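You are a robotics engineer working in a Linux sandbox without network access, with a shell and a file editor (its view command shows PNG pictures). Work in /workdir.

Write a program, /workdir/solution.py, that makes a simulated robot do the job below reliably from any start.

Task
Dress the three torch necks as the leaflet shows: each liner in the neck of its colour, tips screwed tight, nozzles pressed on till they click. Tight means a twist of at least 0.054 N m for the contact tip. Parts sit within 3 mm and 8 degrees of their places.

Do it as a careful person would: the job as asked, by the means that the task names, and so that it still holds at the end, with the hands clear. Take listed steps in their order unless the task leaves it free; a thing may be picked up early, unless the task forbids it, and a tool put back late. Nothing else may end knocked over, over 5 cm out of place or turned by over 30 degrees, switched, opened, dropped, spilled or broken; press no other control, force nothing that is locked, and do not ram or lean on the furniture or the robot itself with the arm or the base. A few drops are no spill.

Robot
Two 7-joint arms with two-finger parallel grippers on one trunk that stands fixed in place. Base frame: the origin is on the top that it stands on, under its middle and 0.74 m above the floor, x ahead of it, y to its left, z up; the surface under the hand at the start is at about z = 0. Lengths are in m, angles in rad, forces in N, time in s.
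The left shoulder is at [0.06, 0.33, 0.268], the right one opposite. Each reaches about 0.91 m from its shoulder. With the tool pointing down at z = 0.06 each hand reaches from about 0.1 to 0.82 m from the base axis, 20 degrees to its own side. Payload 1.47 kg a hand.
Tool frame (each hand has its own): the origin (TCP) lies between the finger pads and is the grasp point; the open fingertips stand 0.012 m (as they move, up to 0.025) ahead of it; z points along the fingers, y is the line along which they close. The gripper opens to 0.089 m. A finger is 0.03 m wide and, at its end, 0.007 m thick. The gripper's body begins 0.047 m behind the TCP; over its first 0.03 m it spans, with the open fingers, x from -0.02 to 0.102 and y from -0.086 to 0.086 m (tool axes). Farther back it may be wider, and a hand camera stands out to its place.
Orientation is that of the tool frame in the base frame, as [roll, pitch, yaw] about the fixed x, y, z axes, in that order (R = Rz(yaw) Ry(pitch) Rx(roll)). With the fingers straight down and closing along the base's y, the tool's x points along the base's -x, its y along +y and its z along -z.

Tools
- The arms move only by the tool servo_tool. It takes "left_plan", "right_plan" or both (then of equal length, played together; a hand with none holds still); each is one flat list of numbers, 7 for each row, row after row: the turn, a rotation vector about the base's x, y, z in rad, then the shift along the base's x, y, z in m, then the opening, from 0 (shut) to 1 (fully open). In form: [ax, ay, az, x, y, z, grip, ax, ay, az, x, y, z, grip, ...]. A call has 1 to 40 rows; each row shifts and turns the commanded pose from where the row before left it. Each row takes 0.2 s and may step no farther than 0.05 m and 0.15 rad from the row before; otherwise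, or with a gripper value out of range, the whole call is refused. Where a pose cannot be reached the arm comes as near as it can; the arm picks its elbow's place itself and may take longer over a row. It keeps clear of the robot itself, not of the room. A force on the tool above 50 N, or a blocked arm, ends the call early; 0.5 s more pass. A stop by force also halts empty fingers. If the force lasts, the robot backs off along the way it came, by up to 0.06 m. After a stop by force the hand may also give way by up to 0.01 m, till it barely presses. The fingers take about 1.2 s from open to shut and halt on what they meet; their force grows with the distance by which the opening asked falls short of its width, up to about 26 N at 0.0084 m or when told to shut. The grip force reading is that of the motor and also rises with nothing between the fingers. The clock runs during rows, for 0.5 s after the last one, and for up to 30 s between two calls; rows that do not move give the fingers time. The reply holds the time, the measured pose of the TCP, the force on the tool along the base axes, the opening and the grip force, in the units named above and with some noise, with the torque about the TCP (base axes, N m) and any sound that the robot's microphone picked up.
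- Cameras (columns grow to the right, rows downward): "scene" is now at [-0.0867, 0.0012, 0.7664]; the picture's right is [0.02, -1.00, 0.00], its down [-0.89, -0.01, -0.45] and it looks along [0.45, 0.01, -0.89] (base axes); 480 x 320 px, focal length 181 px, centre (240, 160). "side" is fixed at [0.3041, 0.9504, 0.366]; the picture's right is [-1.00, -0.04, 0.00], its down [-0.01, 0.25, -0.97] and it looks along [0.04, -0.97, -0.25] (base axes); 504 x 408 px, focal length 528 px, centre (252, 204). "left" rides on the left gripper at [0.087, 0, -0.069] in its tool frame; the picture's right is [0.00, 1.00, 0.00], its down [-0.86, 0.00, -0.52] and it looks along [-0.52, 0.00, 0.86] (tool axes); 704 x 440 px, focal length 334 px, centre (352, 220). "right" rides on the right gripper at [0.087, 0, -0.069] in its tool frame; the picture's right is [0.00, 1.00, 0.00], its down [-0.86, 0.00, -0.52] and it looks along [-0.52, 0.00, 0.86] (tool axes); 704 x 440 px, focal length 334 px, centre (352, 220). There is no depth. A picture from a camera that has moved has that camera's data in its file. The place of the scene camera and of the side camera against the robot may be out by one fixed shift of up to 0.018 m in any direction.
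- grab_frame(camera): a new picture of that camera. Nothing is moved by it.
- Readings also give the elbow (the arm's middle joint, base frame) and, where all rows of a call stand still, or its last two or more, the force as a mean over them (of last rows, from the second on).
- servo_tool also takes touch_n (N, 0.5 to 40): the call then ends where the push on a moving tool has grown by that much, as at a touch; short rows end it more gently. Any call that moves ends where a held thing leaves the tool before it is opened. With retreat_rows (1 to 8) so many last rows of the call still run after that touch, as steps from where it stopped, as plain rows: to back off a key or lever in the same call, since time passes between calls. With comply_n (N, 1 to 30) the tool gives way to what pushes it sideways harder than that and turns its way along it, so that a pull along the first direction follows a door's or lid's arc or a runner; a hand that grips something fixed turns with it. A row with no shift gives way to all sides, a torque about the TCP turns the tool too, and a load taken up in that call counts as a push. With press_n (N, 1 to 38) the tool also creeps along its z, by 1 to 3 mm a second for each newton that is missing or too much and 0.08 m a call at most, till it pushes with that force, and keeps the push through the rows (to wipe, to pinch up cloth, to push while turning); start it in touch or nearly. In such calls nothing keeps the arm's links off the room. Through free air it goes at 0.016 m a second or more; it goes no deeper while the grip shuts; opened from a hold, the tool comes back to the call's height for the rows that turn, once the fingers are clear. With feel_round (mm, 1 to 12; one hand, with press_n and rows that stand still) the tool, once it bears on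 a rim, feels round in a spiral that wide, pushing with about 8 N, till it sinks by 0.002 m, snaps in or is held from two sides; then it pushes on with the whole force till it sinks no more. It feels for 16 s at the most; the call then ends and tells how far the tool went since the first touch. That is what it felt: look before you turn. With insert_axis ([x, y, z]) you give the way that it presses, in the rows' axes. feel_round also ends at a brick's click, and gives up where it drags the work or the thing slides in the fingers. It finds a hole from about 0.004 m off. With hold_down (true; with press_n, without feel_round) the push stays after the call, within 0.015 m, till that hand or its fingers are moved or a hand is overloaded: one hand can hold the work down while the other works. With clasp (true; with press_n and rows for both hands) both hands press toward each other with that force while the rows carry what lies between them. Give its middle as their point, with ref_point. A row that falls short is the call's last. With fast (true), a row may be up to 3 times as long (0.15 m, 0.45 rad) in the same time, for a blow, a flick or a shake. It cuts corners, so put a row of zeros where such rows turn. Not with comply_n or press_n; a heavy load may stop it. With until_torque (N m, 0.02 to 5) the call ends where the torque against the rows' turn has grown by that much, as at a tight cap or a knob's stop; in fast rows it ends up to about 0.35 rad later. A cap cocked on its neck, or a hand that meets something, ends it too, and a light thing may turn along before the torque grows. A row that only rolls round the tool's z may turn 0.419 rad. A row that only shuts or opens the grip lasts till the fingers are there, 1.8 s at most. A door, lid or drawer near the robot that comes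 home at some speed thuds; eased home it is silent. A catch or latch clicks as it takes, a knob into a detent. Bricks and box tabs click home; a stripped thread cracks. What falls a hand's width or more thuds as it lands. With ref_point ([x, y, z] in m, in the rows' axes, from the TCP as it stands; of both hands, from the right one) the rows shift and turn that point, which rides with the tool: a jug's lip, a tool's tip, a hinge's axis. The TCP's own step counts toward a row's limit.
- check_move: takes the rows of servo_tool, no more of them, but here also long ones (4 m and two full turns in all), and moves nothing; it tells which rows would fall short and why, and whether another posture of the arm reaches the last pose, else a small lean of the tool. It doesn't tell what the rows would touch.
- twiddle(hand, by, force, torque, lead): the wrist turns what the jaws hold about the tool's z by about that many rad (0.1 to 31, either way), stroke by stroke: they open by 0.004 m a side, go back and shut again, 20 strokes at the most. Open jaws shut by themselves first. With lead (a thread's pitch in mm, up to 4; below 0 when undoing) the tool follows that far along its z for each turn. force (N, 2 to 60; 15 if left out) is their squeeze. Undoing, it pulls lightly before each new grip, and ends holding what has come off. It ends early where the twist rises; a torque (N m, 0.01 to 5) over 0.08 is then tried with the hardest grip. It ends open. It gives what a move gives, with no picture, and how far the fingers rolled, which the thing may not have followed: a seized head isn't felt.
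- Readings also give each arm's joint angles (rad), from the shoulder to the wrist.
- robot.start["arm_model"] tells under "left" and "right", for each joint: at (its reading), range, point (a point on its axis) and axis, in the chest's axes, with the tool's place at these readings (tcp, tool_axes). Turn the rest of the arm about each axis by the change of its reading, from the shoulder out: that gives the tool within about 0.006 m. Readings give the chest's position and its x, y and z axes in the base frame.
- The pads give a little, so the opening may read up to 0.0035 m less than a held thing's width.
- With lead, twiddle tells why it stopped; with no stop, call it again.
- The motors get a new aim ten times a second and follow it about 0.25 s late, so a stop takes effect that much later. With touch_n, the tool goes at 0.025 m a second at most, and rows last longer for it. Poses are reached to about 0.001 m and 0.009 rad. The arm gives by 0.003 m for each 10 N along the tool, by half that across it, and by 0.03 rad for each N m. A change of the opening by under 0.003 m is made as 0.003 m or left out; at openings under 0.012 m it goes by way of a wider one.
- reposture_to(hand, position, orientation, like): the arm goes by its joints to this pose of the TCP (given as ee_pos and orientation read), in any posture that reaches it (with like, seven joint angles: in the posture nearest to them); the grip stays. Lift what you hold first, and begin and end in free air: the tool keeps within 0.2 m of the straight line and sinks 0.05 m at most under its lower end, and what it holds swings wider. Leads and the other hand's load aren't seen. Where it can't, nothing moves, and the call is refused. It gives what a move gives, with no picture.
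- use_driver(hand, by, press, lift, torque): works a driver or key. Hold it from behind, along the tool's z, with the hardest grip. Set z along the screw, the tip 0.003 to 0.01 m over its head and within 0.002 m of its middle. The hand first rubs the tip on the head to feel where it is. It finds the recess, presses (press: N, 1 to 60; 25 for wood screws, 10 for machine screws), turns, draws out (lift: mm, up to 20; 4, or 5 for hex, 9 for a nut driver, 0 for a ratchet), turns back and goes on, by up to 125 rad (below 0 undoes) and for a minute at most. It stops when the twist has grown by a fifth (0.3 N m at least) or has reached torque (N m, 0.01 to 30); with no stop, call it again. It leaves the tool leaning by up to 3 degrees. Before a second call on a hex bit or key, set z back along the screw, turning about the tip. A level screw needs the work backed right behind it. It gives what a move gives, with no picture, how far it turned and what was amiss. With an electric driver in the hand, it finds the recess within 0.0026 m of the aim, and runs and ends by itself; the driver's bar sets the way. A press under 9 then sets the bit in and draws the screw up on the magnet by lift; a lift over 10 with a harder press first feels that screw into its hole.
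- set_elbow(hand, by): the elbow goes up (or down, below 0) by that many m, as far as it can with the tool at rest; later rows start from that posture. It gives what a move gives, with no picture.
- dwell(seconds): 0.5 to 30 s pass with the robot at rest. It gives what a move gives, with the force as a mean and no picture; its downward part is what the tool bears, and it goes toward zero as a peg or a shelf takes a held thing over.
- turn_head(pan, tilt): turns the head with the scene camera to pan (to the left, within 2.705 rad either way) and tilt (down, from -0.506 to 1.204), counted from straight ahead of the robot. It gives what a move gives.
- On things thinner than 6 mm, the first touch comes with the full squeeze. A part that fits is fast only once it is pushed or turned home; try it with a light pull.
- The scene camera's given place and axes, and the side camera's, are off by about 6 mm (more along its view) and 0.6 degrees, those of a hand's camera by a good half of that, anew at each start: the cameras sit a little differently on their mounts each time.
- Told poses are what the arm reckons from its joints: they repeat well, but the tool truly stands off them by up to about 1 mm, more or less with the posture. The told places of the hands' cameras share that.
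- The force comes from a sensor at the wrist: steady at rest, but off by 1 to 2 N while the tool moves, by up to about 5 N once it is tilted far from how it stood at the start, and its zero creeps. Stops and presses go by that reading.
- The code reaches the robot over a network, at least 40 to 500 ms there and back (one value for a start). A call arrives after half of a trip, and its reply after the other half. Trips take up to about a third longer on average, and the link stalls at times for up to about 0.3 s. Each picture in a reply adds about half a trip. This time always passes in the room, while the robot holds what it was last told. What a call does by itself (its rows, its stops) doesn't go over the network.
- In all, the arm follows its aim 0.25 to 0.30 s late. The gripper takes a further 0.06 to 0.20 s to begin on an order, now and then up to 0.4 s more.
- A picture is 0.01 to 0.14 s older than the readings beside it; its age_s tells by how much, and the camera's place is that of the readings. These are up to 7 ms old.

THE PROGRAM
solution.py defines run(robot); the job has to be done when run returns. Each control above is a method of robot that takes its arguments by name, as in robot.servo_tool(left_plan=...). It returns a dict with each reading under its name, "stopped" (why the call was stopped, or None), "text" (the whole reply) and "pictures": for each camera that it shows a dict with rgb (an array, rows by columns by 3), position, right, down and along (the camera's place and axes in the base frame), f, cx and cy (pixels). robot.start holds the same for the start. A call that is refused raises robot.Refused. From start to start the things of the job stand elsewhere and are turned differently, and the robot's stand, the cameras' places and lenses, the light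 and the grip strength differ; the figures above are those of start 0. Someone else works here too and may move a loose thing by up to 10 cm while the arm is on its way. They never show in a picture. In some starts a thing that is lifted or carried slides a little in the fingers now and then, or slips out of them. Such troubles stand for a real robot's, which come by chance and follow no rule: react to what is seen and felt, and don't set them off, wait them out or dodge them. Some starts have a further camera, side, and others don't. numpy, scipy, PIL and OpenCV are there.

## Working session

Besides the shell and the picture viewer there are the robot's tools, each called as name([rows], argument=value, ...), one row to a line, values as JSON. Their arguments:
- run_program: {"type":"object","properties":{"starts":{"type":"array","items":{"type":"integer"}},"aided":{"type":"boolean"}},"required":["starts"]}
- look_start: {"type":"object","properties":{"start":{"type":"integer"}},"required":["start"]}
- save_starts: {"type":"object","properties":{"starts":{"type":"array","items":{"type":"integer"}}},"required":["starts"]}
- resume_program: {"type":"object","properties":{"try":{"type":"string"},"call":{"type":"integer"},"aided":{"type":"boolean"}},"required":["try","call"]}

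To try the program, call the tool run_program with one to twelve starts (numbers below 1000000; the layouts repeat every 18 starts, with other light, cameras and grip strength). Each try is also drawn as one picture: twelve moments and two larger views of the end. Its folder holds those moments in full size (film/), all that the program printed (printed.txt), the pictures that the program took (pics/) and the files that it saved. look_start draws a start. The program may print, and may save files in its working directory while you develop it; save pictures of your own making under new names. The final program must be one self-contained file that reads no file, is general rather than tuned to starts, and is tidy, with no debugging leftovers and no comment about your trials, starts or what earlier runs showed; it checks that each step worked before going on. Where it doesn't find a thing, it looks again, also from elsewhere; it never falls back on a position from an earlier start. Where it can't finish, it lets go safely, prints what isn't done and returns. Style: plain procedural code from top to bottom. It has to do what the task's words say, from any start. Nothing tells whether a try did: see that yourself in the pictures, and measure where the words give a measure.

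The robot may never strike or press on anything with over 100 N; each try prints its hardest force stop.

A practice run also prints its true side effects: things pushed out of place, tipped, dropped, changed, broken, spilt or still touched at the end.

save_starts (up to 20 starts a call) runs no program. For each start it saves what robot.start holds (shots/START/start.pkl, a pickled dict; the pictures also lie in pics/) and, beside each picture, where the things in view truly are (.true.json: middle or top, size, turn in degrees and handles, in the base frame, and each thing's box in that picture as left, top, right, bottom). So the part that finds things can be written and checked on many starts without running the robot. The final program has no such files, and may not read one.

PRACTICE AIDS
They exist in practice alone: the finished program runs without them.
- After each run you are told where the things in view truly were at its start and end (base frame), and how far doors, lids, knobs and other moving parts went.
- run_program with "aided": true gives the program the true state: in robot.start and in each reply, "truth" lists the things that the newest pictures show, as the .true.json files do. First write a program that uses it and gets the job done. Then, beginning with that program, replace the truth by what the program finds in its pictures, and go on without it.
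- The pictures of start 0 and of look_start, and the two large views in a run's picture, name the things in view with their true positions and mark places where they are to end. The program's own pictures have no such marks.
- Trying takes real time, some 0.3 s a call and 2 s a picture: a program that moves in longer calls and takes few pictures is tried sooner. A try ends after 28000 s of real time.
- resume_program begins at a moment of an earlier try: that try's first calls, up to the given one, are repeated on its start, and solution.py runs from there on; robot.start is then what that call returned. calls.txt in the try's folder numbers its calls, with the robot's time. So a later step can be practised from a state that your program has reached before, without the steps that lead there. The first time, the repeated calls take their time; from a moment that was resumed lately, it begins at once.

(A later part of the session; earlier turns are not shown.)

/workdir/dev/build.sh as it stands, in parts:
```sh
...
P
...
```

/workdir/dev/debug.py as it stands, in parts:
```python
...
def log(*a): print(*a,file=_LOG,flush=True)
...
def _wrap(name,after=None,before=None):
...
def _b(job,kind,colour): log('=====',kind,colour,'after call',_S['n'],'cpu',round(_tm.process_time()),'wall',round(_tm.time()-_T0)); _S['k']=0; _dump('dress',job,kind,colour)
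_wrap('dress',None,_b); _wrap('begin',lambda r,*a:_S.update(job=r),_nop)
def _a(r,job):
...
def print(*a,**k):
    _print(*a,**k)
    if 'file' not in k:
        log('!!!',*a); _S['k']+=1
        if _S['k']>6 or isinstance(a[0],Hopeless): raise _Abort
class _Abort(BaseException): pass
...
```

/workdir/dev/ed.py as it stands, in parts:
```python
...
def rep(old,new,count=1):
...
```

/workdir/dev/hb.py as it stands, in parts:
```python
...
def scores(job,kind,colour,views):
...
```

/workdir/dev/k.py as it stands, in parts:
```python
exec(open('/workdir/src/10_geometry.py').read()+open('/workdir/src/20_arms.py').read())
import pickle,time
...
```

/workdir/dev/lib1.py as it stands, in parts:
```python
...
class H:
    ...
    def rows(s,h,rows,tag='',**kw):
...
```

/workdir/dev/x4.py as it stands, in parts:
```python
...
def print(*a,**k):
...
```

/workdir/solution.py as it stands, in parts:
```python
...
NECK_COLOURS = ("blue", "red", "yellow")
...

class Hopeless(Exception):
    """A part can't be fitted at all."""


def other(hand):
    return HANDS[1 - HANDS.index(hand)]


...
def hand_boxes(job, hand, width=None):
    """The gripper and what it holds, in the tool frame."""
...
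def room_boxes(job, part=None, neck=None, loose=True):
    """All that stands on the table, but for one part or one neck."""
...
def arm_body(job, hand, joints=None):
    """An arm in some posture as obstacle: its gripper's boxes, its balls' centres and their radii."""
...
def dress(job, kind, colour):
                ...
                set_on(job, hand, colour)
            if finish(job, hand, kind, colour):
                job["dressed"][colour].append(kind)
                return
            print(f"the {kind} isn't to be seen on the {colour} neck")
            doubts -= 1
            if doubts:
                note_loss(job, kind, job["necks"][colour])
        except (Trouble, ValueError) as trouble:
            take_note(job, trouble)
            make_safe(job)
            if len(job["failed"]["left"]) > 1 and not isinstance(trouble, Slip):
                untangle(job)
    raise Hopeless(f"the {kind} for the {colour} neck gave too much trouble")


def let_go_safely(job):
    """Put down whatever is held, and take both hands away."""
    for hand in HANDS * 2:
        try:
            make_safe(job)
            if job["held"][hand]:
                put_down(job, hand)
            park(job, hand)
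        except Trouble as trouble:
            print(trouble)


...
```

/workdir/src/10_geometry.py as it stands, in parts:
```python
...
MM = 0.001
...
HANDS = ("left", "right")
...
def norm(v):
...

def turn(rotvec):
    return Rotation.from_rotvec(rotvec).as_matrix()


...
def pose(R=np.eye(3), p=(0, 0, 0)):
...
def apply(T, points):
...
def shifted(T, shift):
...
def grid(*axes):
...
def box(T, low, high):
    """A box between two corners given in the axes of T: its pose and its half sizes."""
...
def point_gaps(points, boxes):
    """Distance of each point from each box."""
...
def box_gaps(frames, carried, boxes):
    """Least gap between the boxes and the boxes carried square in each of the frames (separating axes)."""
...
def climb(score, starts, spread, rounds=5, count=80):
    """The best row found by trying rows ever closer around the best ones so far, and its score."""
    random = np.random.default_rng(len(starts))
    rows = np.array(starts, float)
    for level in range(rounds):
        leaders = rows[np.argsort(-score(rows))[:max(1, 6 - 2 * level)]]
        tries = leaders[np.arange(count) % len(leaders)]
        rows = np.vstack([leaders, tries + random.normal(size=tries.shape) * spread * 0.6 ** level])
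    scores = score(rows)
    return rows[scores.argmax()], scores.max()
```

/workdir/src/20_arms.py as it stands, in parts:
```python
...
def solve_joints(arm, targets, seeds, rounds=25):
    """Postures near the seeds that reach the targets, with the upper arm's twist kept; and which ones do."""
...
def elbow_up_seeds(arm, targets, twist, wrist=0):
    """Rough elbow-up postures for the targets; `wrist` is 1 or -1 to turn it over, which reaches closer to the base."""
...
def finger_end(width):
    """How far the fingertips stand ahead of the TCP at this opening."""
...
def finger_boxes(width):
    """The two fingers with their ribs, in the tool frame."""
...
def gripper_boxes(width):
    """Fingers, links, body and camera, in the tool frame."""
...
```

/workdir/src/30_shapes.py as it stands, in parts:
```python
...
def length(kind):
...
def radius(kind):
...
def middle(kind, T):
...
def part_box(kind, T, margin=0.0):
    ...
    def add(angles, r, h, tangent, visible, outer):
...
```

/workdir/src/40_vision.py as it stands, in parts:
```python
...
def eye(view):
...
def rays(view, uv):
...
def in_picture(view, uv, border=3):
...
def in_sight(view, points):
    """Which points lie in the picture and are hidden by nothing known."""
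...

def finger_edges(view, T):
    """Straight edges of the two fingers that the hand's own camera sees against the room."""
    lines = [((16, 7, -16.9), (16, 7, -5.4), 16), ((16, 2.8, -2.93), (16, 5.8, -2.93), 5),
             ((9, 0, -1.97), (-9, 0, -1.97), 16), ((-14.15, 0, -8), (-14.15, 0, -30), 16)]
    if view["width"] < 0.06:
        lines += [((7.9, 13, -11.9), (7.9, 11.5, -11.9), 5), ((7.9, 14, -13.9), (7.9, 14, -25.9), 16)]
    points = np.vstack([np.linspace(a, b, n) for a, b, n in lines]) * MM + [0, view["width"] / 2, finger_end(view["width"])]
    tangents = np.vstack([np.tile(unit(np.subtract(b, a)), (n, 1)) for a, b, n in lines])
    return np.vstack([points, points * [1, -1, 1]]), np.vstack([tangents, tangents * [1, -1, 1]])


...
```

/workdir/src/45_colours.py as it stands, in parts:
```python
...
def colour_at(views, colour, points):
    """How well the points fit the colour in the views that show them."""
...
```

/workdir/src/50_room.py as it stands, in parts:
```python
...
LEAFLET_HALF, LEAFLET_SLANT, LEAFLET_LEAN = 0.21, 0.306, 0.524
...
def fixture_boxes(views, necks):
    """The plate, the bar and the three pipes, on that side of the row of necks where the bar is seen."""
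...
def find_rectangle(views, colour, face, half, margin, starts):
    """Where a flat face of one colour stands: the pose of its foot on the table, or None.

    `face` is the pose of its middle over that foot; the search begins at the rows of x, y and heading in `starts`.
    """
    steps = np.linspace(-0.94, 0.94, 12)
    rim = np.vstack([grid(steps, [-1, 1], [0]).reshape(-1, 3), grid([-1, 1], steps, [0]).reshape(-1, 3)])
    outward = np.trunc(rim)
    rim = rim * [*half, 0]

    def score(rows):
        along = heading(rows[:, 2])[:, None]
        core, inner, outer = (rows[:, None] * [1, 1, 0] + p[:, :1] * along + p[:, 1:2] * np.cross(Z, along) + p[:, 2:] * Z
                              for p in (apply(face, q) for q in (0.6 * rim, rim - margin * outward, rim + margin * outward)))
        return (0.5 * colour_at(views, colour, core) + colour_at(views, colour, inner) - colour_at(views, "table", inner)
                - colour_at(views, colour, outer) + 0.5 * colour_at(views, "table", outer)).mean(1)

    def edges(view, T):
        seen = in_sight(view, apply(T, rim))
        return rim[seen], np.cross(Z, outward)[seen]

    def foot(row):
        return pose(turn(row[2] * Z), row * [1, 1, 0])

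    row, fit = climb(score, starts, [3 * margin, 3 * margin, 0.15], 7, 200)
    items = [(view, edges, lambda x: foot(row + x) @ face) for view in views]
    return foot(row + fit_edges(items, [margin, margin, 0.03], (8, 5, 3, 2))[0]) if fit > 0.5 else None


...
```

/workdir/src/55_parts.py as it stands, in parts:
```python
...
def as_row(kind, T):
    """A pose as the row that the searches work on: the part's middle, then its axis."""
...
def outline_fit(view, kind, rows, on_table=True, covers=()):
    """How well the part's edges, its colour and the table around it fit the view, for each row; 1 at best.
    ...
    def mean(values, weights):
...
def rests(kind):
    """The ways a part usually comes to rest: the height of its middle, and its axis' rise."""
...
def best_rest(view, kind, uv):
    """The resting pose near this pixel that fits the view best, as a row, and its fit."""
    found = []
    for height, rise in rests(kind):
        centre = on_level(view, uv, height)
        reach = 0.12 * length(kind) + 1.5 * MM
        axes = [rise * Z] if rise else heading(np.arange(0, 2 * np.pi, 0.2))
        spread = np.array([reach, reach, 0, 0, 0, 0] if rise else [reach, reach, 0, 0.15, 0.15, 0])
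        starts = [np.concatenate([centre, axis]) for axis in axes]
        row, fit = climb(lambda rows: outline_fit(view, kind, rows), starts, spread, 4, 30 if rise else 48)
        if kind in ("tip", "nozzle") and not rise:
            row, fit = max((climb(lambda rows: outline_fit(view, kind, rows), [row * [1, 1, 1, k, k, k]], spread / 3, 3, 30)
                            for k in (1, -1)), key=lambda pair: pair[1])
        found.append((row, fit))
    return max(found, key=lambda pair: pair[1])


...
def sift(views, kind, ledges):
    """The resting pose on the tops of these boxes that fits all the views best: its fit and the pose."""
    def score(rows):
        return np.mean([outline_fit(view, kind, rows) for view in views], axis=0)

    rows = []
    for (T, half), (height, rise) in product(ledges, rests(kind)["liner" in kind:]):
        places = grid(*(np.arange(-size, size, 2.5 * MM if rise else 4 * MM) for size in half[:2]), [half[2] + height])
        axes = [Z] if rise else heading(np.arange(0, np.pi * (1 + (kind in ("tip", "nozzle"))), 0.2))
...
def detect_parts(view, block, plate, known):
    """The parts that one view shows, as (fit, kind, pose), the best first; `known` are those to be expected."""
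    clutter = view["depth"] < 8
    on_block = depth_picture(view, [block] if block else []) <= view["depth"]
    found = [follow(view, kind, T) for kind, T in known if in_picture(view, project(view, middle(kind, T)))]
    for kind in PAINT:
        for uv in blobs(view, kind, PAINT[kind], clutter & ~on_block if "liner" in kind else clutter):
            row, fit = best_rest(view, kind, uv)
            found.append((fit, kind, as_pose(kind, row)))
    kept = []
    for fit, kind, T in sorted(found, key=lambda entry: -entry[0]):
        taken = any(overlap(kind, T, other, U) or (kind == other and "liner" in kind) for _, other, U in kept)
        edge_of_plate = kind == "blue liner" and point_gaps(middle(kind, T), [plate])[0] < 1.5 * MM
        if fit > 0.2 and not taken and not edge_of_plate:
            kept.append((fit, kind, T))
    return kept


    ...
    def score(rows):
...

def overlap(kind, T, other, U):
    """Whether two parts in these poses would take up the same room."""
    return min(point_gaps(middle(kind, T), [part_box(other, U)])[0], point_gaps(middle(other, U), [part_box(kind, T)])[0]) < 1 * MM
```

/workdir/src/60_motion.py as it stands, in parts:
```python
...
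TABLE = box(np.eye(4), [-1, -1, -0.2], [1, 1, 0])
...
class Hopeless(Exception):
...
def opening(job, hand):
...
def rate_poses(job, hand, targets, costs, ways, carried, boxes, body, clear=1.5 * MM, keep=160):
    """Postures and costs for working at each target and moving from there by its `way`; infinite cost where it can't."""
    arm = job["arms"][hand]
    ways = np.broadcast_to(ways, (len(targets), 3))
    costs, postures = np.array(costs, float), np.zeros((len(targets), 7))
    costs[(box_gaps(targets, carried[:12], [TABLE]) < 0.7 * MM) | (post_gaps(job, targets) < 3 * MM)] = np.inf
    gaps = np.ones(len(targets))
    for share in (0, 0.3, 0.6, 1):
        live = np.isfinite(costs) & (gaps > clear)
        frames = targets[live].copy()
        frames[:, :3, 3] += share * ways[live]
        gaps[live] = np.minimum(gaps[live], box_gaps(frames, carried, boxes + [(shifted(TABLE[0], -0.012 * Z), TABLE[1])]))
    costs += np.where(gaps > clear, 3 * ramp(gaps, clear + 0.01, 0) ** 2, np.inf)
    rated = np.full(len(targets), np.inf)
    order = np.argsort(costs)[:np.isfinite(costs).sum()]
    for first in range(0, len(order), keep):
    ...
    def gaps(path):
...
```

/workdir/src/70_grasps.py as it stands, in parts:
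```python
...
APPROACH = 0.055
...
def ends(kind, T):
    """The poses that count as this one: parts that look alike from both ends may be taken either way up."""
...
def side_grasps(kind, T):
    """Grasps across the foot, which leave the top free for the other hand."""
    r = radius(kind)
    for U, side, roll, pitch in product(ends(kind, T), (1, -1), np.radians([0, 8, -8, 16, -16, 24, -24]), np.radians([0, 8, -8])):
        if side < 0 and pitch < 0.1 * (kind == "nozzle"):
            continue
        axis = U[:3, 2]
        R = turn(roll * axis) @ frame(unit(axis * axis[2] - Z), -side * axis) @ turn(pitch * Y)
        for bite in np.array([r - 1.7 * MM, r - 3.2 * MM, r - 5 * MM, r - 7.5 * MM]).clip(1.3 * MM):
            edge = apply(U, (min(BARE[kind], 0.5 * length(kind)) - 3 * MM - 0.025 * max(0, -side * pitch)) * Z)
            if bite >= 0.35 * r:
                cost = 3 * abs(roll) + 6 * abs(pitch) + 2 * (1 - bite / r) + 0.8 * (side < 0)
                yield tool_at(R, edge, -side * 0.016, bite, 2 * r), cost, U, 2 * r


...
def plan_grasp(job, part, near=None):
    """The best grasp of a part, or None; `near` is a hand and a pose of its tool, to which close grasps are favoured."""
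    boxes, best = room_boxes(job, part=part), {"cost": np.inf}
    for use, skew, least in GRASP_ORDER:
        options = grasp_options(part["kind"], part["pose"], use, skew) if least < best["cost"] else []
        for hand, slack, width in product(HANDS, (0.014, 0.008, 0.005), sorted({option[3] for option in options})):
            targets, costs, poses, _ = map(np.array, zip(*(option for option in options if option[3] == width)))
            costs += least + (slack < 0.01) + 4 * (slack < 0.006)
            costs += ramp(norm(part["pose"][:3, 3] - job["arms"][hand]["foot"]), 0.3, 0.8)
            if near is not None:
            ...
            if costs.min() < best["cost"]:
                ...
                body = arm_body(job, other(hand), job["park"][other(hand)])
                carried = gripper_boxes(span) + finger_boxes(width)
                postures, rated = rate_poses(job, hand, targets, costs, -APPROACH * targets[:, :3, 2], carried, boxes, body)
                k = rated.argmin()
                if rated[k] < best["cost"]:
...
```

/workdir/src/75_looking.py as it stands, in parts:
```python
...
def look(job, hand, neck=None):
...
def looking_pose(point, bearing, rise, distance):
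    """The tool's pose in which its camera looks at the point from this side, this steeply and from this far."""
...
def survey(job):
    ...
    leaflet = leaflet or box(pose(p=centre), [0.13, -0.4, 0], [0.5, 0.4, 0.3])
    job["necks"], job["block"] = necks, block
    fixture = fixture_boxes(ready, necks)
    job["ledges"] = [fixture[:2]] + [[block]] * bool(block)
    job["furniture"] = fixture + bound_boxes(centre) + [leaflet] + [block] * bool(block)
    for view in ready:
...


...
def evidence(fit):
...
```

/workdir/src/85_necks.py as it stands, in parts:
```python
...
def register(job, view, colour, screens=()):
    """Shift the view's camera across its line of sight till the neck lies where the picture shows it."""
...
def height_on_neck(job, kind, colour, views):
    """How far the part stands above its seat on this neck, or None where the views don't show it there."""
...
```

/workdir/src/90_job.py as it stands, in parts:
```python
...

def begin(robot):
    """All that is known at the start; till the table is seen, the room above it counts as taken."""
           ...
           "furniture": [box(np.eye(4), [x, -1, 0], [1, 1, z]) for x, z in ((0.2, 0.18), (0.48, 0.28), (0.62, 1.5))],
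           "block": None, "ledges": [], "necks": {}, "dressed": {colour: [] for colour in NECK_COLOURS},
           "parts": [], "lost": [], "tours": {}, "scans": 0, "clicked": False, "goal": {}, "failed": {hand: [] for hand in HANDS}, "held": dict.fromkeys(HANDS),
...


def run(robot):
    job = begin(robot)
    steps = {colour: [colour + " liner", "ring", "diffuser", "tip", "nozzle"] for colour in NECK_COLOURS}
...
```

```bash
cd /workdir; cp -r src /tmp/src_bak; cat > dev/wrap.py <<'E'
import ast,glob,io,tokenize,sys
W=120
def wrap(path):
    for _ in range(200):
        s=open(path).read(); L=s.split('\n'); toks=list(tokenize.generate_tokens(io.StringIO(s).readline))
        stack=[]; cands={}
        for i,t in enumerate(toks):
            if t.type==tokenize.OP and t.string in '([{' and t.string: stack.append(t.end[1])
            elif t.type==tokenize.OP and t.string in ')]}' and t.string: stack.pop()
            elif stack and toks[i+1].start[0]==t.end[0] and toks[i+1].type not in(tokenize.NL,tokenize.COMMENT):
                r=t.start[0]-1
                if t.string==',': cands.setdefault(r,[]).append((len(stack),1,t.end[1],stack[-1]))
                elif toks[i-1].end[0]==t.start[0] and t.string in('for','if'): cands.setdefault(r,[]).append((len(stack),0,t.start[1],stack[-1]))
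                elif toks[i-1].end[0]==t.start[0] and t.string in('and','or','+','&') : cands.setdefault(r,[]).append((len(stack),2,t.start[1],stack[-1]))
        for r,l in enumerate(L):
            if len(l)>W:
                ok=[c for c in cands.get(r,[]) if c[2]<=W and c[3]+len(l[c[2]:].strip())<=W and c[3]<75 and c[2]-c[3]>8]
                if ok:
                    d,k,at,ind=min(ok,key=lambda c:(c[0],c[1],-c[2] if c[1] else c[2]))
                    if d<=1 or (d==2 and k==0):
                        L[r:r+1]=[l[:at].rstrip(),' '*ind+l[at:].strip()]; n='\n'.join(L); assert ast.dump(ast.parse(n))==ast.dump(ast.parse(s)); open(path,'w').write(n); break
        else: return
for p in sorted(glob.glob('/workdir/src/*.py')): wrap(p)
E
python3 dev/wrap.py; diff -r /tmp/src_bak src | grep '^>' | cut -c1-130 | head -70; echo ------; awk 'length>120{print FILENAME":"FNR": "$0}' src/*.py | sed 's/^src\///'
```

```text
>             "post": foot + np.array([[17, 0, 51], [-27, 0, 56], [10, 0, 147]]) * MM,
>             "girth": np.array([72, 74, 62]) * MM}
>     points = np.vstack([np.linspace(a, b, n)
>                         for a, b, n in lines]) * MM + [0, view["width"] / 2, finger_end(view["width"])]
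>     bolts = [box(T @ pose(p=[x, y, 0]), [-0.007, -0.007, 0], [0.007, 0.007, 0.011])
>              for x, y in product((-0.014, 0.05), (-0.126, 0.126))]
>     return [box(T, [-0.025, -0.137, 0], [0.061, 0.137, 0.006]),
>             box(T, [-0.007, -0.12, 0], [0.046, 0.12, 0.032])] + bolts + pipes
>         core, inner, outer = (rows[:, None] * [1, 1, 0] + p[:, :1] * along + p[:, 1:2] * np.cross(Z, along)
>                               + p[:, 2:] * Z
>                               for p in (apply(face, q)
>                                         for q in (0.6 * rim, rim - margin * outward, rim + margin * outward)))
>         return (0.5 * colour_at(views, colour, core)
>                 + colour_at(views, colour, inner) - colour_at(views, "table", inner)
>     T = find_rectangle(views, "paper", lean @ pose(p=LEAFLET_SLANT / 2 * X), (LEAFLET_SLANT / 2, LEAFLET_HALF), 0.008,
>                        starts)
>     within, beyond = (sample(likeness(view, "dark"), project(view, tops + size * around)).mean(1)
>                       for size in (4 * MM, 10 * MM))
>     feet = [on_level(view, uv, length("nozzle")) * [1, 1, 0]
>             for uv in blobs(view, "diffuser", "dark", view["depth"] < 8)]
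>     axes = [np.cos(rise) * heading(angle) + np.sin(rise) * Z
>             for rise in (-0.4, 0, 0.4, 0.8, 1.3) for angle in np.arange(0, 6.2, 0.35)]
>     starts = [np.concatenate([middle(kind, T) + k * sight, axis])
>               for k in np.arange(-0.024, 0.04, 0.004) for axis in axes]
>     return min(point_gaps(middle(kind, T), [part_box(other, U)])[0],
>                point_gaps(middle(other, U), [part_box(kind, T)])[0]) < 1 * MM
>     boxes = [box(T, [-0.013, -0.013, 0.06], [0.013, 0.013, 0.119]),
>              box(T, [-0.005, -0.005, 0.119], [0.005, 0.005, STUD_TOP])]
>     return boxes + [part_box(kind, shifted(T, SEATS[kind] * Z))
>                     for kind in job["dressed"][colour] if SEATS[kind] + length(kind) > STUD_TOP]
>         gaps[live] = np.minimum(gaps[live],
>                                 box_gaps(frames, carried, boxes + [(shifted(TABLE[0], -0.012 * Z), TABLE[1])]))
>             near_joints, near_ok = solve_joints(arm, targets[batch], elbow_up_seeds(arm, targets[batch], twist, wrist),
>                                                 16)
>     for U, lean, roll in product(ends(kind, T), np.radians([0, 12, -12, 24, -24, 35, -35]),
>                                  np.radians(np.arange(0, 360, 10))):
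>     for U, side, roll, pitch in product(ends(kind, T), (1, -1), np.radians([0, 8, -8, 16, -16, 24, -24]),
>                                         np.radians([0, 8, -8])):
>                 costs += np.minimum(1.5, 3 * norm(targets[:, :3, :3] - near[1][:3, :3]).max(1)
>                                     + 1.5 * (hand != near[0]))
>                 postures, rated = rate_poses(job, hand, targets, costs, -APPROACH * targets[:, :3, 2], carried, boxes,
>                                              body)
>                 target = looking_pose(np.append(np.add(spot, shift) * [1, side], 0), side * bearing, rise,
>                                       distance)[None]
>     found = detect_parts(view, job["block"], job["furniture"][0],
>                          [(part["kind"], part["pose"]) for part in job["parts"]])
>         same = [entry for entry in found
>                 if entry[1] == kind and norm(middle(kind, entry[2]) - centre) < 0.008 + 0.2 * length(kind)]
>             probes = apply(part["pose"],
>                            grid([-1, 1], [-1, 1], [0.5, 1]).reshape(-1, 3) * [radius(kind), radius(kind), length(kind)])
>         if any(entry["seen"] > max(0.5, part["seen"])
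>                and overlap(part["kind"], part["pose"], entry["kind"], entry["pose"]) for entry in job["parts"]):
>         job["parts"].append(dict(part, pose=part["pose"]
>                                  if lies_flat else T, fit=0.9, detail=fit / 0.22, examined=True))
>         return np.mean([outline_fit(view, kind, rows, False) for view in views],
>                        axis=0) - 0.05 * np.sqrt(norm(xs / slide))
>     postures, costs = rate_poses(job, giver, shows, costs, -0.05 * shows[:, :3, 2],
>                                  hand_boxes(job, giver, held["width"] + 0.016),
>         far, rated = rate_poses(job, taker, takes, [0, 0], -0.04 * takes[:, :3, 2], gripper_boxes(widths[0] + 0.016),
>                                 boxes, body, clear=0.012)
> DEPTHS = {"liner": (0.099, 0.114), "ring": (0.104, 0.123), "diffuser": (0.106, 0.123), "tip": (0.118, 0.1245),
>           "nozzle": (0.108, 0.116)}
>     postures, costs = rate_poses(job, hand, targets, 0.5 + 0.5 * targets[:, 0, 0], (high - low) * Z,
>                                  gripper_boxes(width + 0.012),
>     screens = [(kind, pose(p=job["necks"][colour] + (SEATS[kind] + k) * Z))
>                for k in (0, 0.01, 0.02) if "liner" not in kind]
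>     return height_on_neck(job, kind, colour,
>                           [register(job, look(job, name, colour), colour, screens) for name in HANDS])
>            "parts": [], "lost": [], "tours": {}, "scans": 0, "clicked": False, "goal": {},
>            "failed": {hand: [] for hand in HANDS}, "held": dict.fromkeys(HANDS),
------
30_shapes.py:54:     steps = np.concatenate([np.maximum(nearest, 2e-4)[..., None], (heights - points[..., 2:]) / (rays[..., 2:] + 1e-12)], axis=-1)
30_shapes.py:71:         tangents.append(np.stack([tangent[0] * c - tangent[1] * s, tangent[0] * s + tangent[1] * c, tangent[2] + 0 * c], -1))
55_parts.py:95:             row, fit = max((climb(lambda rows: outline_fit(view, kind, rows), [row * [1, 1, 1, k, k, k]], spread / 3, 3, 30)
55_parts.py:110:         if 0.8 < size < 6 + 6 * length(kind) / radius(kind) and away < 0.7 and eye(view)[2] > 0.4 * away and in_picture(view, uv, 12):
55_parts.py:126:     row, fit = max((climb(score, [row], np.array([2 * MM, 2 * MM, 0, 0.1, 0.1, 0]) * (1 - row[5] * np.repeat([0, 1], 3)), 4, 40)
55_parts.py:135:     row, fit = max((climb(lambda rows: outline_fit(view, kind, rows), [as_row(kind, T) * [1, 1, 1, k, k, k]], spread, 5, 40)
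60_motion.py:113:     """Postures and costs for working at each target and moving from there by its `way`; infinite cost where it can't."""
60_motion.py:147:             cost[~(near_ok & far_ok & (gap > 4 * MM) & (margin > 0.08) & (norm(far_joints - near_joints) < 1.2))] = np.inf
70_grasps.py:63:         cost = 1.5 * abs(lean) + 5 * abs(roll) + 16 * (share - 0.5) ** 2 + 0.5 * (closing is axis) + 3 * (tipped and not rights_it)
70_grasps.py:79:     """The best grasp of a part, or None; `near` is a hand and a pose of its tool, to which close grasps are favoured."""
75_looking.py:158:         job["parts"].append({"kind": kind, "pose": T, "fit": evidence(fit), "seen": fit, "detail": 0.7 * fit / norm(T[:3, 3] - eye(view))})
80_handling.py:11:     least, most = (0.45 if use == "shift" else 0.7) * width - 0.5 * MM, max(width + 3.5 * MM, opening(job, hand) - 0.013)
```

```bash
cd /workdir; cat > /tmp/e.py <<'E'
exec(open('/workdir/dev/ed.py').read())
rep('''    points = np.vstack([np.linspace(a, b, n)
                        for a, b, n in lines]) * MM + [0, view["width"] / 2, finger_end(view["width"])]''',
'''    tip = [0, view["width"] / 2, finger_end(view["width"])]
    points = np.vstack([np.linspace(a, b, n) for a, b, n in lines]) * MM + tip''')
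rep('def finger_edges(view, T):','def finger_edges(view, _):')
rep('''    return [box(T, [-0.025, -0.137, 0], [0.061, 0.137, 0.006]),
            box(T, [-0.007, -0.12, 0], [0.046, 0.12, 0.032])] + bolts + pipes''',
'''    plate, bar = box(T, [-0.025, -0.137, 0], [0.061, 0.137, 0.006]), box(T, [-0.007, -0.12, 0], [0.046, 0.12, 0.032])
    return [plate, bar] + bolts + pipes''')
rep('''        core, inner, outer = (rows[:, None] * [1, 1, 0] + p[:, :1] * along + p[:, 1:2] * np.cross(Z, along)
                              + p[:, 2:] * Z
                              for p in (apply(face, q)
                                        for q in (0.6 * rim, rim - margin * outward, rim + margin * outward)))
        return (0.5 * colour_at(views, colour, core)
                + colour_at(views, colour, inner) - colour_at(views, "table", inner)
''','''        feet, across = rows[:, None] * [1, 1, 0], np.cross(Z, along)
        core, inner, outer = (feet + p[:, :1] * along + p[:, 1:2] * across + p[:, 2:] * Z for p in outlines)
        return (0.5 * colour_at(views, colour, core)
                + colour_at(views, colour, inner) - colour_at(views, "table", inner)
''')
rep('''    rim = rim * [*half, 0]
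''','''    rim = rim * [*half, 0]
    outlines = [apply(face, points) for points in (0.6 * rim, rim - margin * outward, rim + margin * outward)]
''')
rep('''    T = find_rectangle(views, "paper", lean @ pose(p=LEAFLET_SLANT / 2 * X), (LEAFLET_SLANT / 2, LEAFLET_HALF), 0.008,
                       starts)''','''    face = lean @ pose(p=LEAFLET_SLANT / 2 * X)
    T = find_rectangle(views, "paper", face, (LEAFLET_SLANT / 2, LEAFLET_HALF), 0.008, starts)''')
rep('''        gaps[live] = np.minimum(gaps[live],
                                box_gaps(frames, carried, boxes + [(shifted(TABLE[0], -0.012 * Z), TABLE[1])]))''',
'''        gaps[live] = np.minimum(gaps[live], box_gaps(frames, carried, boxes + [sunk_table]))''')
rep('''    gaps = np.ones(len(targets))
''','''    gaps, sunk_table = np.ones(len(targets)), (shifted(TABLE[0], -0.012 * Z), TABLE[1])
''')
rep('''            near_joints, near_ok = solve_joints(arm, targets[batch], elbow_up_seeds(arm, targets[batch], twist, wrist),
                                                16)''','''            seeds = elbow_up_seeds(arm, targets[batch], twist, wrist)
            near_joints, near_ok = solve_joints(arm, targets[batch], seeds, 16)''')
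rep('''            cost[~(near_ok & far_ok & (gap > 4 * MM) & (margin > 0.08) & (norm(far_joints - near_joints) < 1.2))] = np.inf
            better = cost < rated[batch]''','''            possible = near_ok & far_ok & (gap > 4 * MM) & (margin > 0.08) & (norm(far_joints - near_joints) < 1.2)
            better = possible & (cost < rated[batch])''')
rep('"""Postures and costs for working at each target and moving from there by its `way`; infinite cost where it can\'t."""','"""Postures and costs for working at each target and moving on by its `way`; infinite cost where it can\'t."""')
rep('''    for U, lean, roll in product(ends(kind, T), np.radians([0, 12, -12, 24, -24, 35, -35]),
                                 np.radians(np.arange(0, 360, 10))):''','''    leans, rolls = np.radians([0, 12, -12, 24, -24, 35, -35]), np.radians(np.arange(0, 360, 10))
    for U, lean, roll in product(ends(kind, T), leans, rolls):''')
rep('''    r = radius(kind)
    for U, side, roll, pitch in product(ends(kind, T), (1, -1), np.radians([0, 8, -8, 16, -16, 24, -24]),
                                        np.radians([0, 8, -8])):''','''    r, rolls, pitches = radius(kind), np.radians([0, 8, -8, 16, -16, 24, -24]), np.radians([0, 8, -8])
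    for U, side, roll, pitch in product(ends(kind, T), (1, -1), rolls, pitches):''')
rep('''                costs += np.minimum(1.5, 3 * norm(targets[:, :3, :3] - near[1][:3, :3]).max(1)
                                    + 1.5 * (hand != near[0]))''','''                turned = norm(targets[:, :3, :3] - near[1][:3, :3]).max(1)
                costs += np.minimum(1.5, 3 * turned + 1.5 * (hand != near[0]))''')
rep('''                carried = gripper_boxes(span) + finger_boxes(width)
                postures, rated = rate_poses(job, hand, targets, costs, -APPROACH * targets[:, :3, 2], carried, boxes,
                                             body)''','''                carried, ways = gripper_boxes(span) + finger_boxes(width), -APPROACH * targets[:, :3, 2]
                postures, rated = rate_poses(job, hand, targets, costs, ways, carried, boxes, body)''')
rep('''        cost = 1.5 * abs(lean) + 5 * abs(roll) + 16 * (share - 0.5) ** 2 + 0.5 * (closing is axis) + 3 * (tipped and not rights_it)''',
'''        cost = (1.5 * abs(lean) + 5 * abs(roll) + 16 * (share - 0.5) ** 2
                + 0.5 * (closing is axis) + 3 * (tipped and not rights_it))''')
rep('"""The best grasp of a part, or None; `near` is a hand and a pose of its tool, to which close grasps are favoured."""','"""The best grasp of a part, or None; grasps close to `near`, a hand and its tool\'s pose, are favoured."""')
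rep('''                target = looking_pose(np.append(np.add(spot, shift) * [1, side], 0), side * bearing, rise,
                                      distance)[None]''','''                point = np.append(np.add(spot, shift) * [1, side], 0)
                target = looking_pose(point, side * bearing, rise, distance)[None]''')
rep('''    found = detect_parts(view, job["block"], job["furniture"][0],
                         [(part["kind"], part["pose"]) for part in job["parts"]])
    found = [(fit, kind, T) for fit, kind, T in found
''','''    known = [(part["kind"], part["pose"]) for part in job["parts"]]
    found = [(fit, kind, T) for fit, kind, T in detect_parts(view, job["block"], job["plate"], known)
''')
rep('''    job["necks"], job["block"] = necks, block
    fixture = fixture_boxes(ready, necks)
''','''    fixture = fixture_boxes(ready, necks)
    job["necks"], job["block"], job["plate"] = necks, block, fixture[0]
''')
rep('''            probes = apply(part["pose"],
                           grid([-1, 1], [-1, 1], [0.5, 1]).reshape(-1, 3) * [radius(kind), radius(kind), length(kind)])
            if in_sight(view, probes).mean() > 0.8:''','''            corners = grid([-1, 1], [-1, 1], [0.5, 1]).reshape(-1, 3) * [radius(kind), radius(kind), length(kind)]
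            if in_sight(view, apply(part["pose"], corners)).mean() > 0.8:''')
rep('''        job["parts"].append({"kind": kind, "pose": T, "fit": evidence(fit), "seen": fit, "detail": 0.7 * fit / norm(T[:3, 3] - eye(view))})''',
'''        detail = 0.7 * fit / norm(T[:3, 3] - eye(view))
        job["parts"].append({"kind": kind, "pose": T, "fit": evidence(fit), "seen": fit, "detail": detail})''')
rep('''        if any(entry["seen"] > max(0.5, part["seen"])
               and overlap(part["kind"], part["pose"], entry["kind"], entry["pose"]) for entry in job["parts"]):''',
'''        better = [entry for entry in job["parts"] if entry["seen"] > max(0.5, part["seen"])]
        if any(overlap(part["kind"], part["pose"], entry["kind"], entry["pose"]) for entry in better):''')
rep('''        job["parts"].append(dict(part, pose=part["pose"]
                                 if lies_flat else T, fit=0.9, detail=fit / 0.22, examined=True))''',
'''        T = part["pose"] if lies_flat else T
        job["parts"].append(dict(part, pose=T, fit=0.9, detail=fit / 0.22, examined=True))''')
rep('''        return np.mean([outline_fit(view, kind, rows, False) for view in views],
                       axis=0) - 0.05 * np.sqrt(norm(xs / slide))''','''        fits = np.mean([outline_fit(view, kind, rows, False) for view in views], axis=0)
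        return fits - 0.05 * np.sqrt(norm(xs / slide))''')
rep('''    least, most = (0.45 if use == "shift" else 0.7) * width - 0.5 * MM, max(width + 3.5 * MM, opening(job, hand) - 0.013)''',
'''    least = (0.45 if use == "shift" else 0.7) * width - 0.5 * MM
    most = max(width + 3.5 * MM, opening(job, hand) - 0.013)''')
rep('''    steps = np.concatenate([np.maximum(nearest, 2e-4)[..., None], (heights - points[..., 2:]) / (rays[..., 2:] + 1e-12)], axis=-1)''',
'''    levels = (heights - points[..., 2:]) / (rays[..., 2:] + 1e-12)
    steps = np.concatenate([np.maximum(nearest, 2e-4)[..., None], levels], axis=-1)''')
rep('''        tangents.append(np.stack([tangent[0] * c - tangent[1] * s, tangent[0] * s + tangent[1] * c, tangent[2] + 0 * c], -1))''',
'''        outward, around, up = tangent
        tangents.append(np.stack([outward * c - around * s, outward * s + around * c, up + 0 * c], -1))''')
rep('''    found = []
    for height, rise in rests(kind):
        centre = on_level''','''    def score(rows):
        return outline_fit(view, kind, rows)

    found = []
    for height, rise in rests(kind):
        centre = on_level''')
rep('climb(lambda rows: outline_fit(view, kind, rows), starts, spread, 4, 30 if rise else 48)','climb(score, starts, spread, 4, 30 if rise else 48)')
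rep('''            row, fit = max((climb(lambda rows: outline_fit(view, kind, rows), [row * [1, 1, 1, k, k, k]], spread / 3, 3, 30)
                            for k in (1, -1)), key=lambda pair: pair[1])
        found.append((row, fit))
    return max(found, key=lambda pair: pair[1])''','''            row, fit = fittest(climb(score, [row * [1, 1, 1, k, k, k]], spread / 3, 3, 30) for k in (1, -1))
        found.append((row, fit))
    return fittest(found)''')
rep('''    return rows[scores.argmax()], scores.max()
''','''    return rows[scores.argmax()], scores.max()


def fittest(found):
    """Of some rows, each with its score, the best."""
    return max(found, key=lambda pair: pair[1])
''')
rep('''        if 0.8 < size < 6 + 6 * length(kind) / radius(kind) and away < 0.7 and eye(view)[2] > 0.4 * away and in_picture(view, uv, 12):''',
'''        well_seen = away < 0.7 and eye(view)[2] > 0.4 * away and in_picture(view, uv, 12)
        if well_seen and 0.8 < size < 6 + 6 * length(kind) / radius(kind):''')
rep('''    row, fit = max((climb(score, [row], np.array([2 * MM, 2 * MM, 0, 0.1, 0.1, 0]) * (1 - row[5] * np.repeat([0, 1], 3)), 4, 40)
                    for row in rows[np.argsort(-fits)[:12]]), key=lambda pair: pair[1])''',
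'''    shift, swivel = np.array([2 * MM, 2 * MM, 0, 0, 0, 0]), np.array([0, 0, 0, 0.1, 0.1, 0])
    row, fit = fittest(climb(score, [row], shift + swivel * (1 - row[5]), 4, 40) for row in rows[np.argsort(-fits)[:12]])''')
rep('''    row, fit = max((climb(lambda rows: outline_fit(view, kind, rows), [as_row(kind, T) * [1, 1, 1, k, k, k]], spread, 5, 40)
                    for k in ((1, -1) if swivel and kind in ("tip", "nozzle") else (1,))), key=lambda pair: pair[1])''',
'''    signs = (1, -1) if swivel and kind in ("tip", "nozzle") else (1,)
    starts = [as_row(kind, T) * [1, 1, 1, k, k, k] for k in signs]
    row, fit = fittest(climb(lambda rows: outline_fit(view, kind, rows), [start], spread, 5, 40) for start in starts)''')
rep('''DEPTHS = {"liner": (0.099, 0.114), "ring": (0.104, 0.123), "diffuser": (0.106, 0.123), "tip": (0.118, 0.1245),
          "nozzle": (0.108, 0.116)}''','''DEPTHS = {"liner": (0.099, 0.114), "ring": (0.104, 0.123), "diffuser": (0.106, 0.123),
          "tip": (0.118, 0.1245), "nozzle": (0.108, 0.116)}''')
rep('''    return height_on_neck(job, kind, colour,
                          [register(job, look(job, name, colour), colour, screens) for name in HANDS])''',
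'''    views = [register(job, look(job, name, colour), colour, screens) for name in HANDS]
    return height_on_neck(job, kind, colour, views)''')
rep('def turn(rotvec):\n    return Rotation.from_rotvec(rotvec)','def turn(vector):\n    return Rotation.from_rotvec(vector)')
rep('''def overlap(kind, T, other, U):''','''def overlap(kind, T, other_kind, U):''')
rep('''    return min(point_gaps(middle(kind, T), [part_box(other, U)])[0],
               point_gaps(middle(other, U), [part_box(kind, T)])[0]) < 1 * MM''','''    return min(point_gaps(middle(kind, T), [part_box(other_kind, U)])[0],
               point_gaps(middle(other_kind, U), [part_box(kind, T)])[0]) < 1 * MM''')
rep('''overlap(kind, T, other, U) or (kind == other and "liner" in kind) for _, other, U in kept''','''overlap(kind, T, name, U) or (kind == name and "liner" in kind) for _, name, U in kept''')
rep('def begin(robot):','def new_job(robot):')
rep('job = begin(robot)','job = new_job(robot)')
rep("_wrap('begin',","_wrap('new_job',")
rep('"block": None, "ledges": []','"block": None, "plate": None, "ledges": []')
E
python3 /tmp/e.py; sed -i 's/def begin(robot)/def new_job(robot)/' dev/build.sh; grep -l "begin" dev/*.py; awk 'length>120{print FILENAME":"FNR": "$0}' src/*.py | sed 's/^src\///'; grep -n -B1 -A2 -E 'postures, costs = rate_poses' src/8*.py; grep -n -A12 'def new_job' src/90_job.py; grep -n -A2 '"girth": ' src/20_arms.py
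```

```text
dev/e.py
dev/x1.py
dev/x2.py
dev/x3.py
dev/x4.py
dev/x5.py
55_parts.py:130:     row, fit = fittest(climb(score, [row], shift + swivel * (1 - row[5]), 4, 40) for row in rows[np.argsort(-fits)[:12]])
src/80_handling.py-145-    shows, boxes = np.array(shows), room_boxes(job)
src/80_handling.py:146:    postures, costs = rate_poses(job, giver, shows, costs, -0.05 * shows[:, :3, 2],
src/80_handling.py-147-                                 hand_boxes(job, giver, held["width"] + 0.016),
src/80_handling.py-148-                                 boxes, arm_body(job, taker, job["park"][taker]), clear=0.012)
--
src/80_handling.py-220-    park(job, other(hand))
src/80_handling.py:221:    postures, costs = rate_poses(job, hand, np.array(targets), costs, APPROACH * Z, carried, room_boxes(job),
src/80_handling.py-222-                                 arm_body(job, other(hand)))
src/80_handling.py-223-    target = targets[go_to_best(job, hand, np.array([shifted(T, APPROACH * Z) for T in targets]), postures, costs)]
--
src/85_necks.py-51-    park(job, spotter)
src/85_necks.py:52:    postures, costs = rate_poses(job, hand, targets, 0.5 + 0.5 * targets[:, 0, 0], (high - low) * Z,
src/85_necks.py-53-                                 gripper_boxes(width + 0.012),
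src/85_necks.py-54-                                 room_boxes(job, neck=colour), arm_body(job, spotter))
86:def new_job(robot):
87-    """All that is known at the start; till the table is seen, the room above it counts as taken."""
88-    arms = {hand: arm_model(robot.start, hand) for hand in HANDS}
89-    job = {"robot": robot, "reading": robot.start, "arms": arms, "stand": stand_boxes(arms),
90-           "park": {hand: park_posture(arms[hand]) for hand in HANDS},
91-           "furniture": [box(np.eye(4), [x, -1, 0], [1, 1, z]) for x, z in ((0.2, 0.18), (0.48, 0.28), (0.62, 1.5))],
92-           "block": None, "plate": None, "ledges": [], "necks": {}, "dressed": {colour: [] for colour in NECK_COLOURS},
93-           "parts": [], "lost": [], "tours": {}, "scans": 0, "clicked": False, "goal": {},
94-           "failed": {hand: [] for hand in HANDS}, "held": dict.fromkeys(HANDS),
95-           "random": np.random.default_rng(0), "mounts": {}, "tints": {}, "bias": {}, "grip": dict.fromkeys(HANDS, 1.0)}
96-    job["aim"] = {hand: tool_pose(job, hand) for hand in HANDS}
97-    return job
98-
33:            "girth": np.array([72, 74, 62]) * MM}
34-
35-
```

```bash
cd /workdir; cat > /tmp/e.py <<'E'
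exec(open('/workdir/dev/ed.py').read())
rep('''    row, fit = fittest(climb(score, [row], shift + swivel * (1 - row[5]), 4, 40) for row in rows[np.argsort(-fits)[:12]])''',
'''    leaders = rows[np.argsort(-fits)[:12]]
    row, fit = fittest(climb(score, [row], shift + swivel * (1 - row[5]), 4, 40) for row in leaders)''')
rep('''    shows, boxes = np.array(shows), room_boxes(job)
    postures, costs = rate_poses(job, giver, shows, costs, -0.05 * shows[:, :3, 2],
                                 hand_boxes(job, giver, held["width"] + 0.016),
                                 boxes, arm_body(job, taker, job["park"][taker]), clear=0.012)''',
'''    shows, boxes, carried = np.array(shows), room_boxes(job), hand_boxes(job, giver, held["width"] + 0.016)
    postures, costs = rate_poses(job, giver, shows, costs, -0.05 * shows[:, :3, 2], carried, boxes,
                                 arm_body(job, taker, job["park"][taker]), clear=0.012)''')
rep('''                                 gripper_boxes(width + 0.012),
                                 room_boxes(job, neck=colour), arm_body(job, spotter))''','''                                 gripper_boxes(width + 0.012), room_boxes(job, neck=colour), arm_body(job, spotter))''')
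rep('''           "block": None, "plate": None, "ledges": [], "necks": {}, "dressed": {colour: [] for colour in NECK_COLOURS},
           "parts": [], "lost": [], "tours": {}, "scans": 0, "clicked": False, "goal": {},
           "failed": {hand: [] for hand in HANDS}, "held": dict.fromkeys(HANDS),
           "random": np.random.default_rng(0), "mounts": {}, "tints": {}, "bias": {}, "grip": dict.fromkeys(HANDS, 1.0)}''',
'''           "block": None, "plate": None, "ledges": [], "necks": {},
           "dressed": {colour: [] for colour in NECK_COLOURS}, "clicked": False,
           "parts": [], "lost": [], "tours": {}, "scans": 0,
           "held": dict.fromkeys(HANDS), "grip": dict.fromkeys(HANDS, 1.0),
           "goal": {}, "failed": {hand: [] for hand in HANDS},
           "mounts": {}, "tints": {}, "bias": {}, "random": np.random.default_rng(0)}''')
rep('''class Hopeless(Exception):
    """A part can't be fitted at all."""
''','''class Hopeless(Exception):
    """A part can't be fitted at all."""


# What a step is tried again after: a trouble, or a search or a fit that had nothing to work on.
SETBACKS = (Trouble, ValueError, LookupError)
''')
rep('except (Trouble, ValueError) as trouble:','except SETBACKS as trouble:',2)
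rep('''        except Trouble as trouble:
            print(trouble)''','''        except SETBACKS as trouble:
            print(trouble)''')
rep("'!!!',*a); _S['k']+=1","'!!!',*a); _S['k']+=1\n        if __import__('sys').exc_info()[0] in(ValueError,KeyError,IndexError): log('!!! CRASHLIKE',_tb.format_exc())")
s=open('/workdir/src/10_geometry.py').read()
if not s.startswith('"""'):
    open('/workdir/src/10_geometry.py','w').write('''"""Dress three torch necks with liners, rings, diffusers, contact tips and nozzles.

The hand cameras find the necks and the parts by fitting their shapes to the pictures. Each part is picked up, passed
to the other hand where it lies the wrong way for its neck, lined up under both cameras, lowered by touch and then
measured on its seat. Tips are screwed down till the wrist feels the twist, nozzles pushed till they click.
"""
'''+s)
E
python3 /tmp/e.py; sed -i 's/\bbegin\b/new_job/g' dev/x4.py; grep -n new_job dev/x4.py; dev/build.sh; python3 dev/unused.py | grep -vE ':(a|b)$'; awk 'length>120' solution.py; wc solution.py; dev/build.sh debug; cat dev/x4.py
```

```text
46:    job=new_job(robot); survey(job)
unused global run
shadow disc_boxes:radius
shadow inside_solid:rays
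  2154  14075 106181 solution.py

# ---- chaos: practise recovery from drops
_R=np.random.default_rng(); _C={'on':False,'drops':0}
class _Next(BaseException): pass
def _drop(job,hand,where):
    kind=job['held'][hand]['kind']; c=apply(tool_pose(job,hand),middle(kind,job['held'][hand]['pose']))
    for p in job['parts']:
        if p['kind']==kind and p['fit']>SURE: p['spare']=True; p['due']=1e9
    _C['drops']+=1; _C['n']=_S['n']; _C['k']=0
    job['robot'].servo_tool(**{hand+'_plan':[0,0,0,0,0,0,float((opening(job,hand)+.004)/OPEN)]})
    job['robot'].servo_tool(**{hand+'_plan':[0,0,0,0,0,0,float((opening(job,hand)+.004)/OPEN)]*5})
    job['robot'].grab_frame(camera='scene')
    log('@@ drop',kind,where,_mm(c,0),'rel',_mm(c-job['necks']['red'],0),_near(kind,c*[1,1,0]))
    call(job,'servo_tool',**{hand+'_plan':[0,0,0,0,0,0,0]})
def believed(job,kind): return [p for p in job['parts'] if p['kind']==kind and p['fit']>SURE and not p.get('spare')]
_pick,_follow=pick,follow_route
def pick(job,kind):
    _pick(job,kind); h=holder(job)
    if job['held'][h]['use']!='shift':
        if _C['drops'] and _C['n']: log('@@ recovered',kind,_S['n']-_C['n'],'calls',_C['k'],'troubles'); _C['n']=0
        if _C['drops']>=_C['max']: put_down(job,h); raise _Next
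        if _R.random()<(.6 if 'liner' in kind and not _C['drops'] else .25):
            move_by(job,h,-_R.uniform(0,.04)*Z); _drop(job,h,'lift')
def follow_route(job,hand,route,target=None):
    H=job['held'][hand]
    if H and H['use']!='shift' and _C['drops']<_C['max'] and _R.random()<(.8 if H['use']=='fit' else .4):
        path=np.vstack([steps_between(a,b) for a,b in zip(route,route[1:])]); k=_R.integers(len(path))
        ends=np.cumsum([len(steps_between(a,b)) for a,b in zip(route,route[1:])])
        _follow(job,hand,route[:1+int((ends<=k).sum())]+[path[k]]); _drop(job,hand,'route')
    _follow(job,hand,route,target)
def set_on(job,hand,colour):
    move_by(job,hand,_R.uniform(.012,.03)*heading(_R.uniform(0,6.3))); _drop(job,hand,'neck')
def finish(job,hand,kind,colour): return False
_btn=bring_to_neck
def bring_to_neck(job,hand,kind,colour):
    if job['held'][hand]: _btn(job,hand,kind,colour)
def print(*a,**k):
    if 'file' in k: return _print(*a,**k)
    log('!!!',*a); _C['k']=_C.get('k',0)+1
    if _C['k']>8: raise Hopeless('chaos limit')
_scan=scan
def scan(job,*a):
    if _C.get('n') and _S['n']-_C['n']>170: raise Hopeless('chaos search limit')
    _scan(job,*a)
def _run(robot):
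    job=new_job(robot); survey(job)
    for kind,n in [(c+' liner',2) for c in _R.permutation(NECK_COLOURS)[:2]]+[(k,3) for k in('ring','diffuser','tip','nozzle')]:
        _C.update(drops=0,max=n,n=0,k=0)
        for p in job['parts']: p.pop('spare',0); p.pop('due',0)
        try: dress(job,str(kind),str(_R.choice(NECK_COLOURS)))
        except _Next: pass
        except Hopeless as e:
            log('@@ FAILED',kind,e); _C.update(max=0,k=-20); let_go_safely(job)
```

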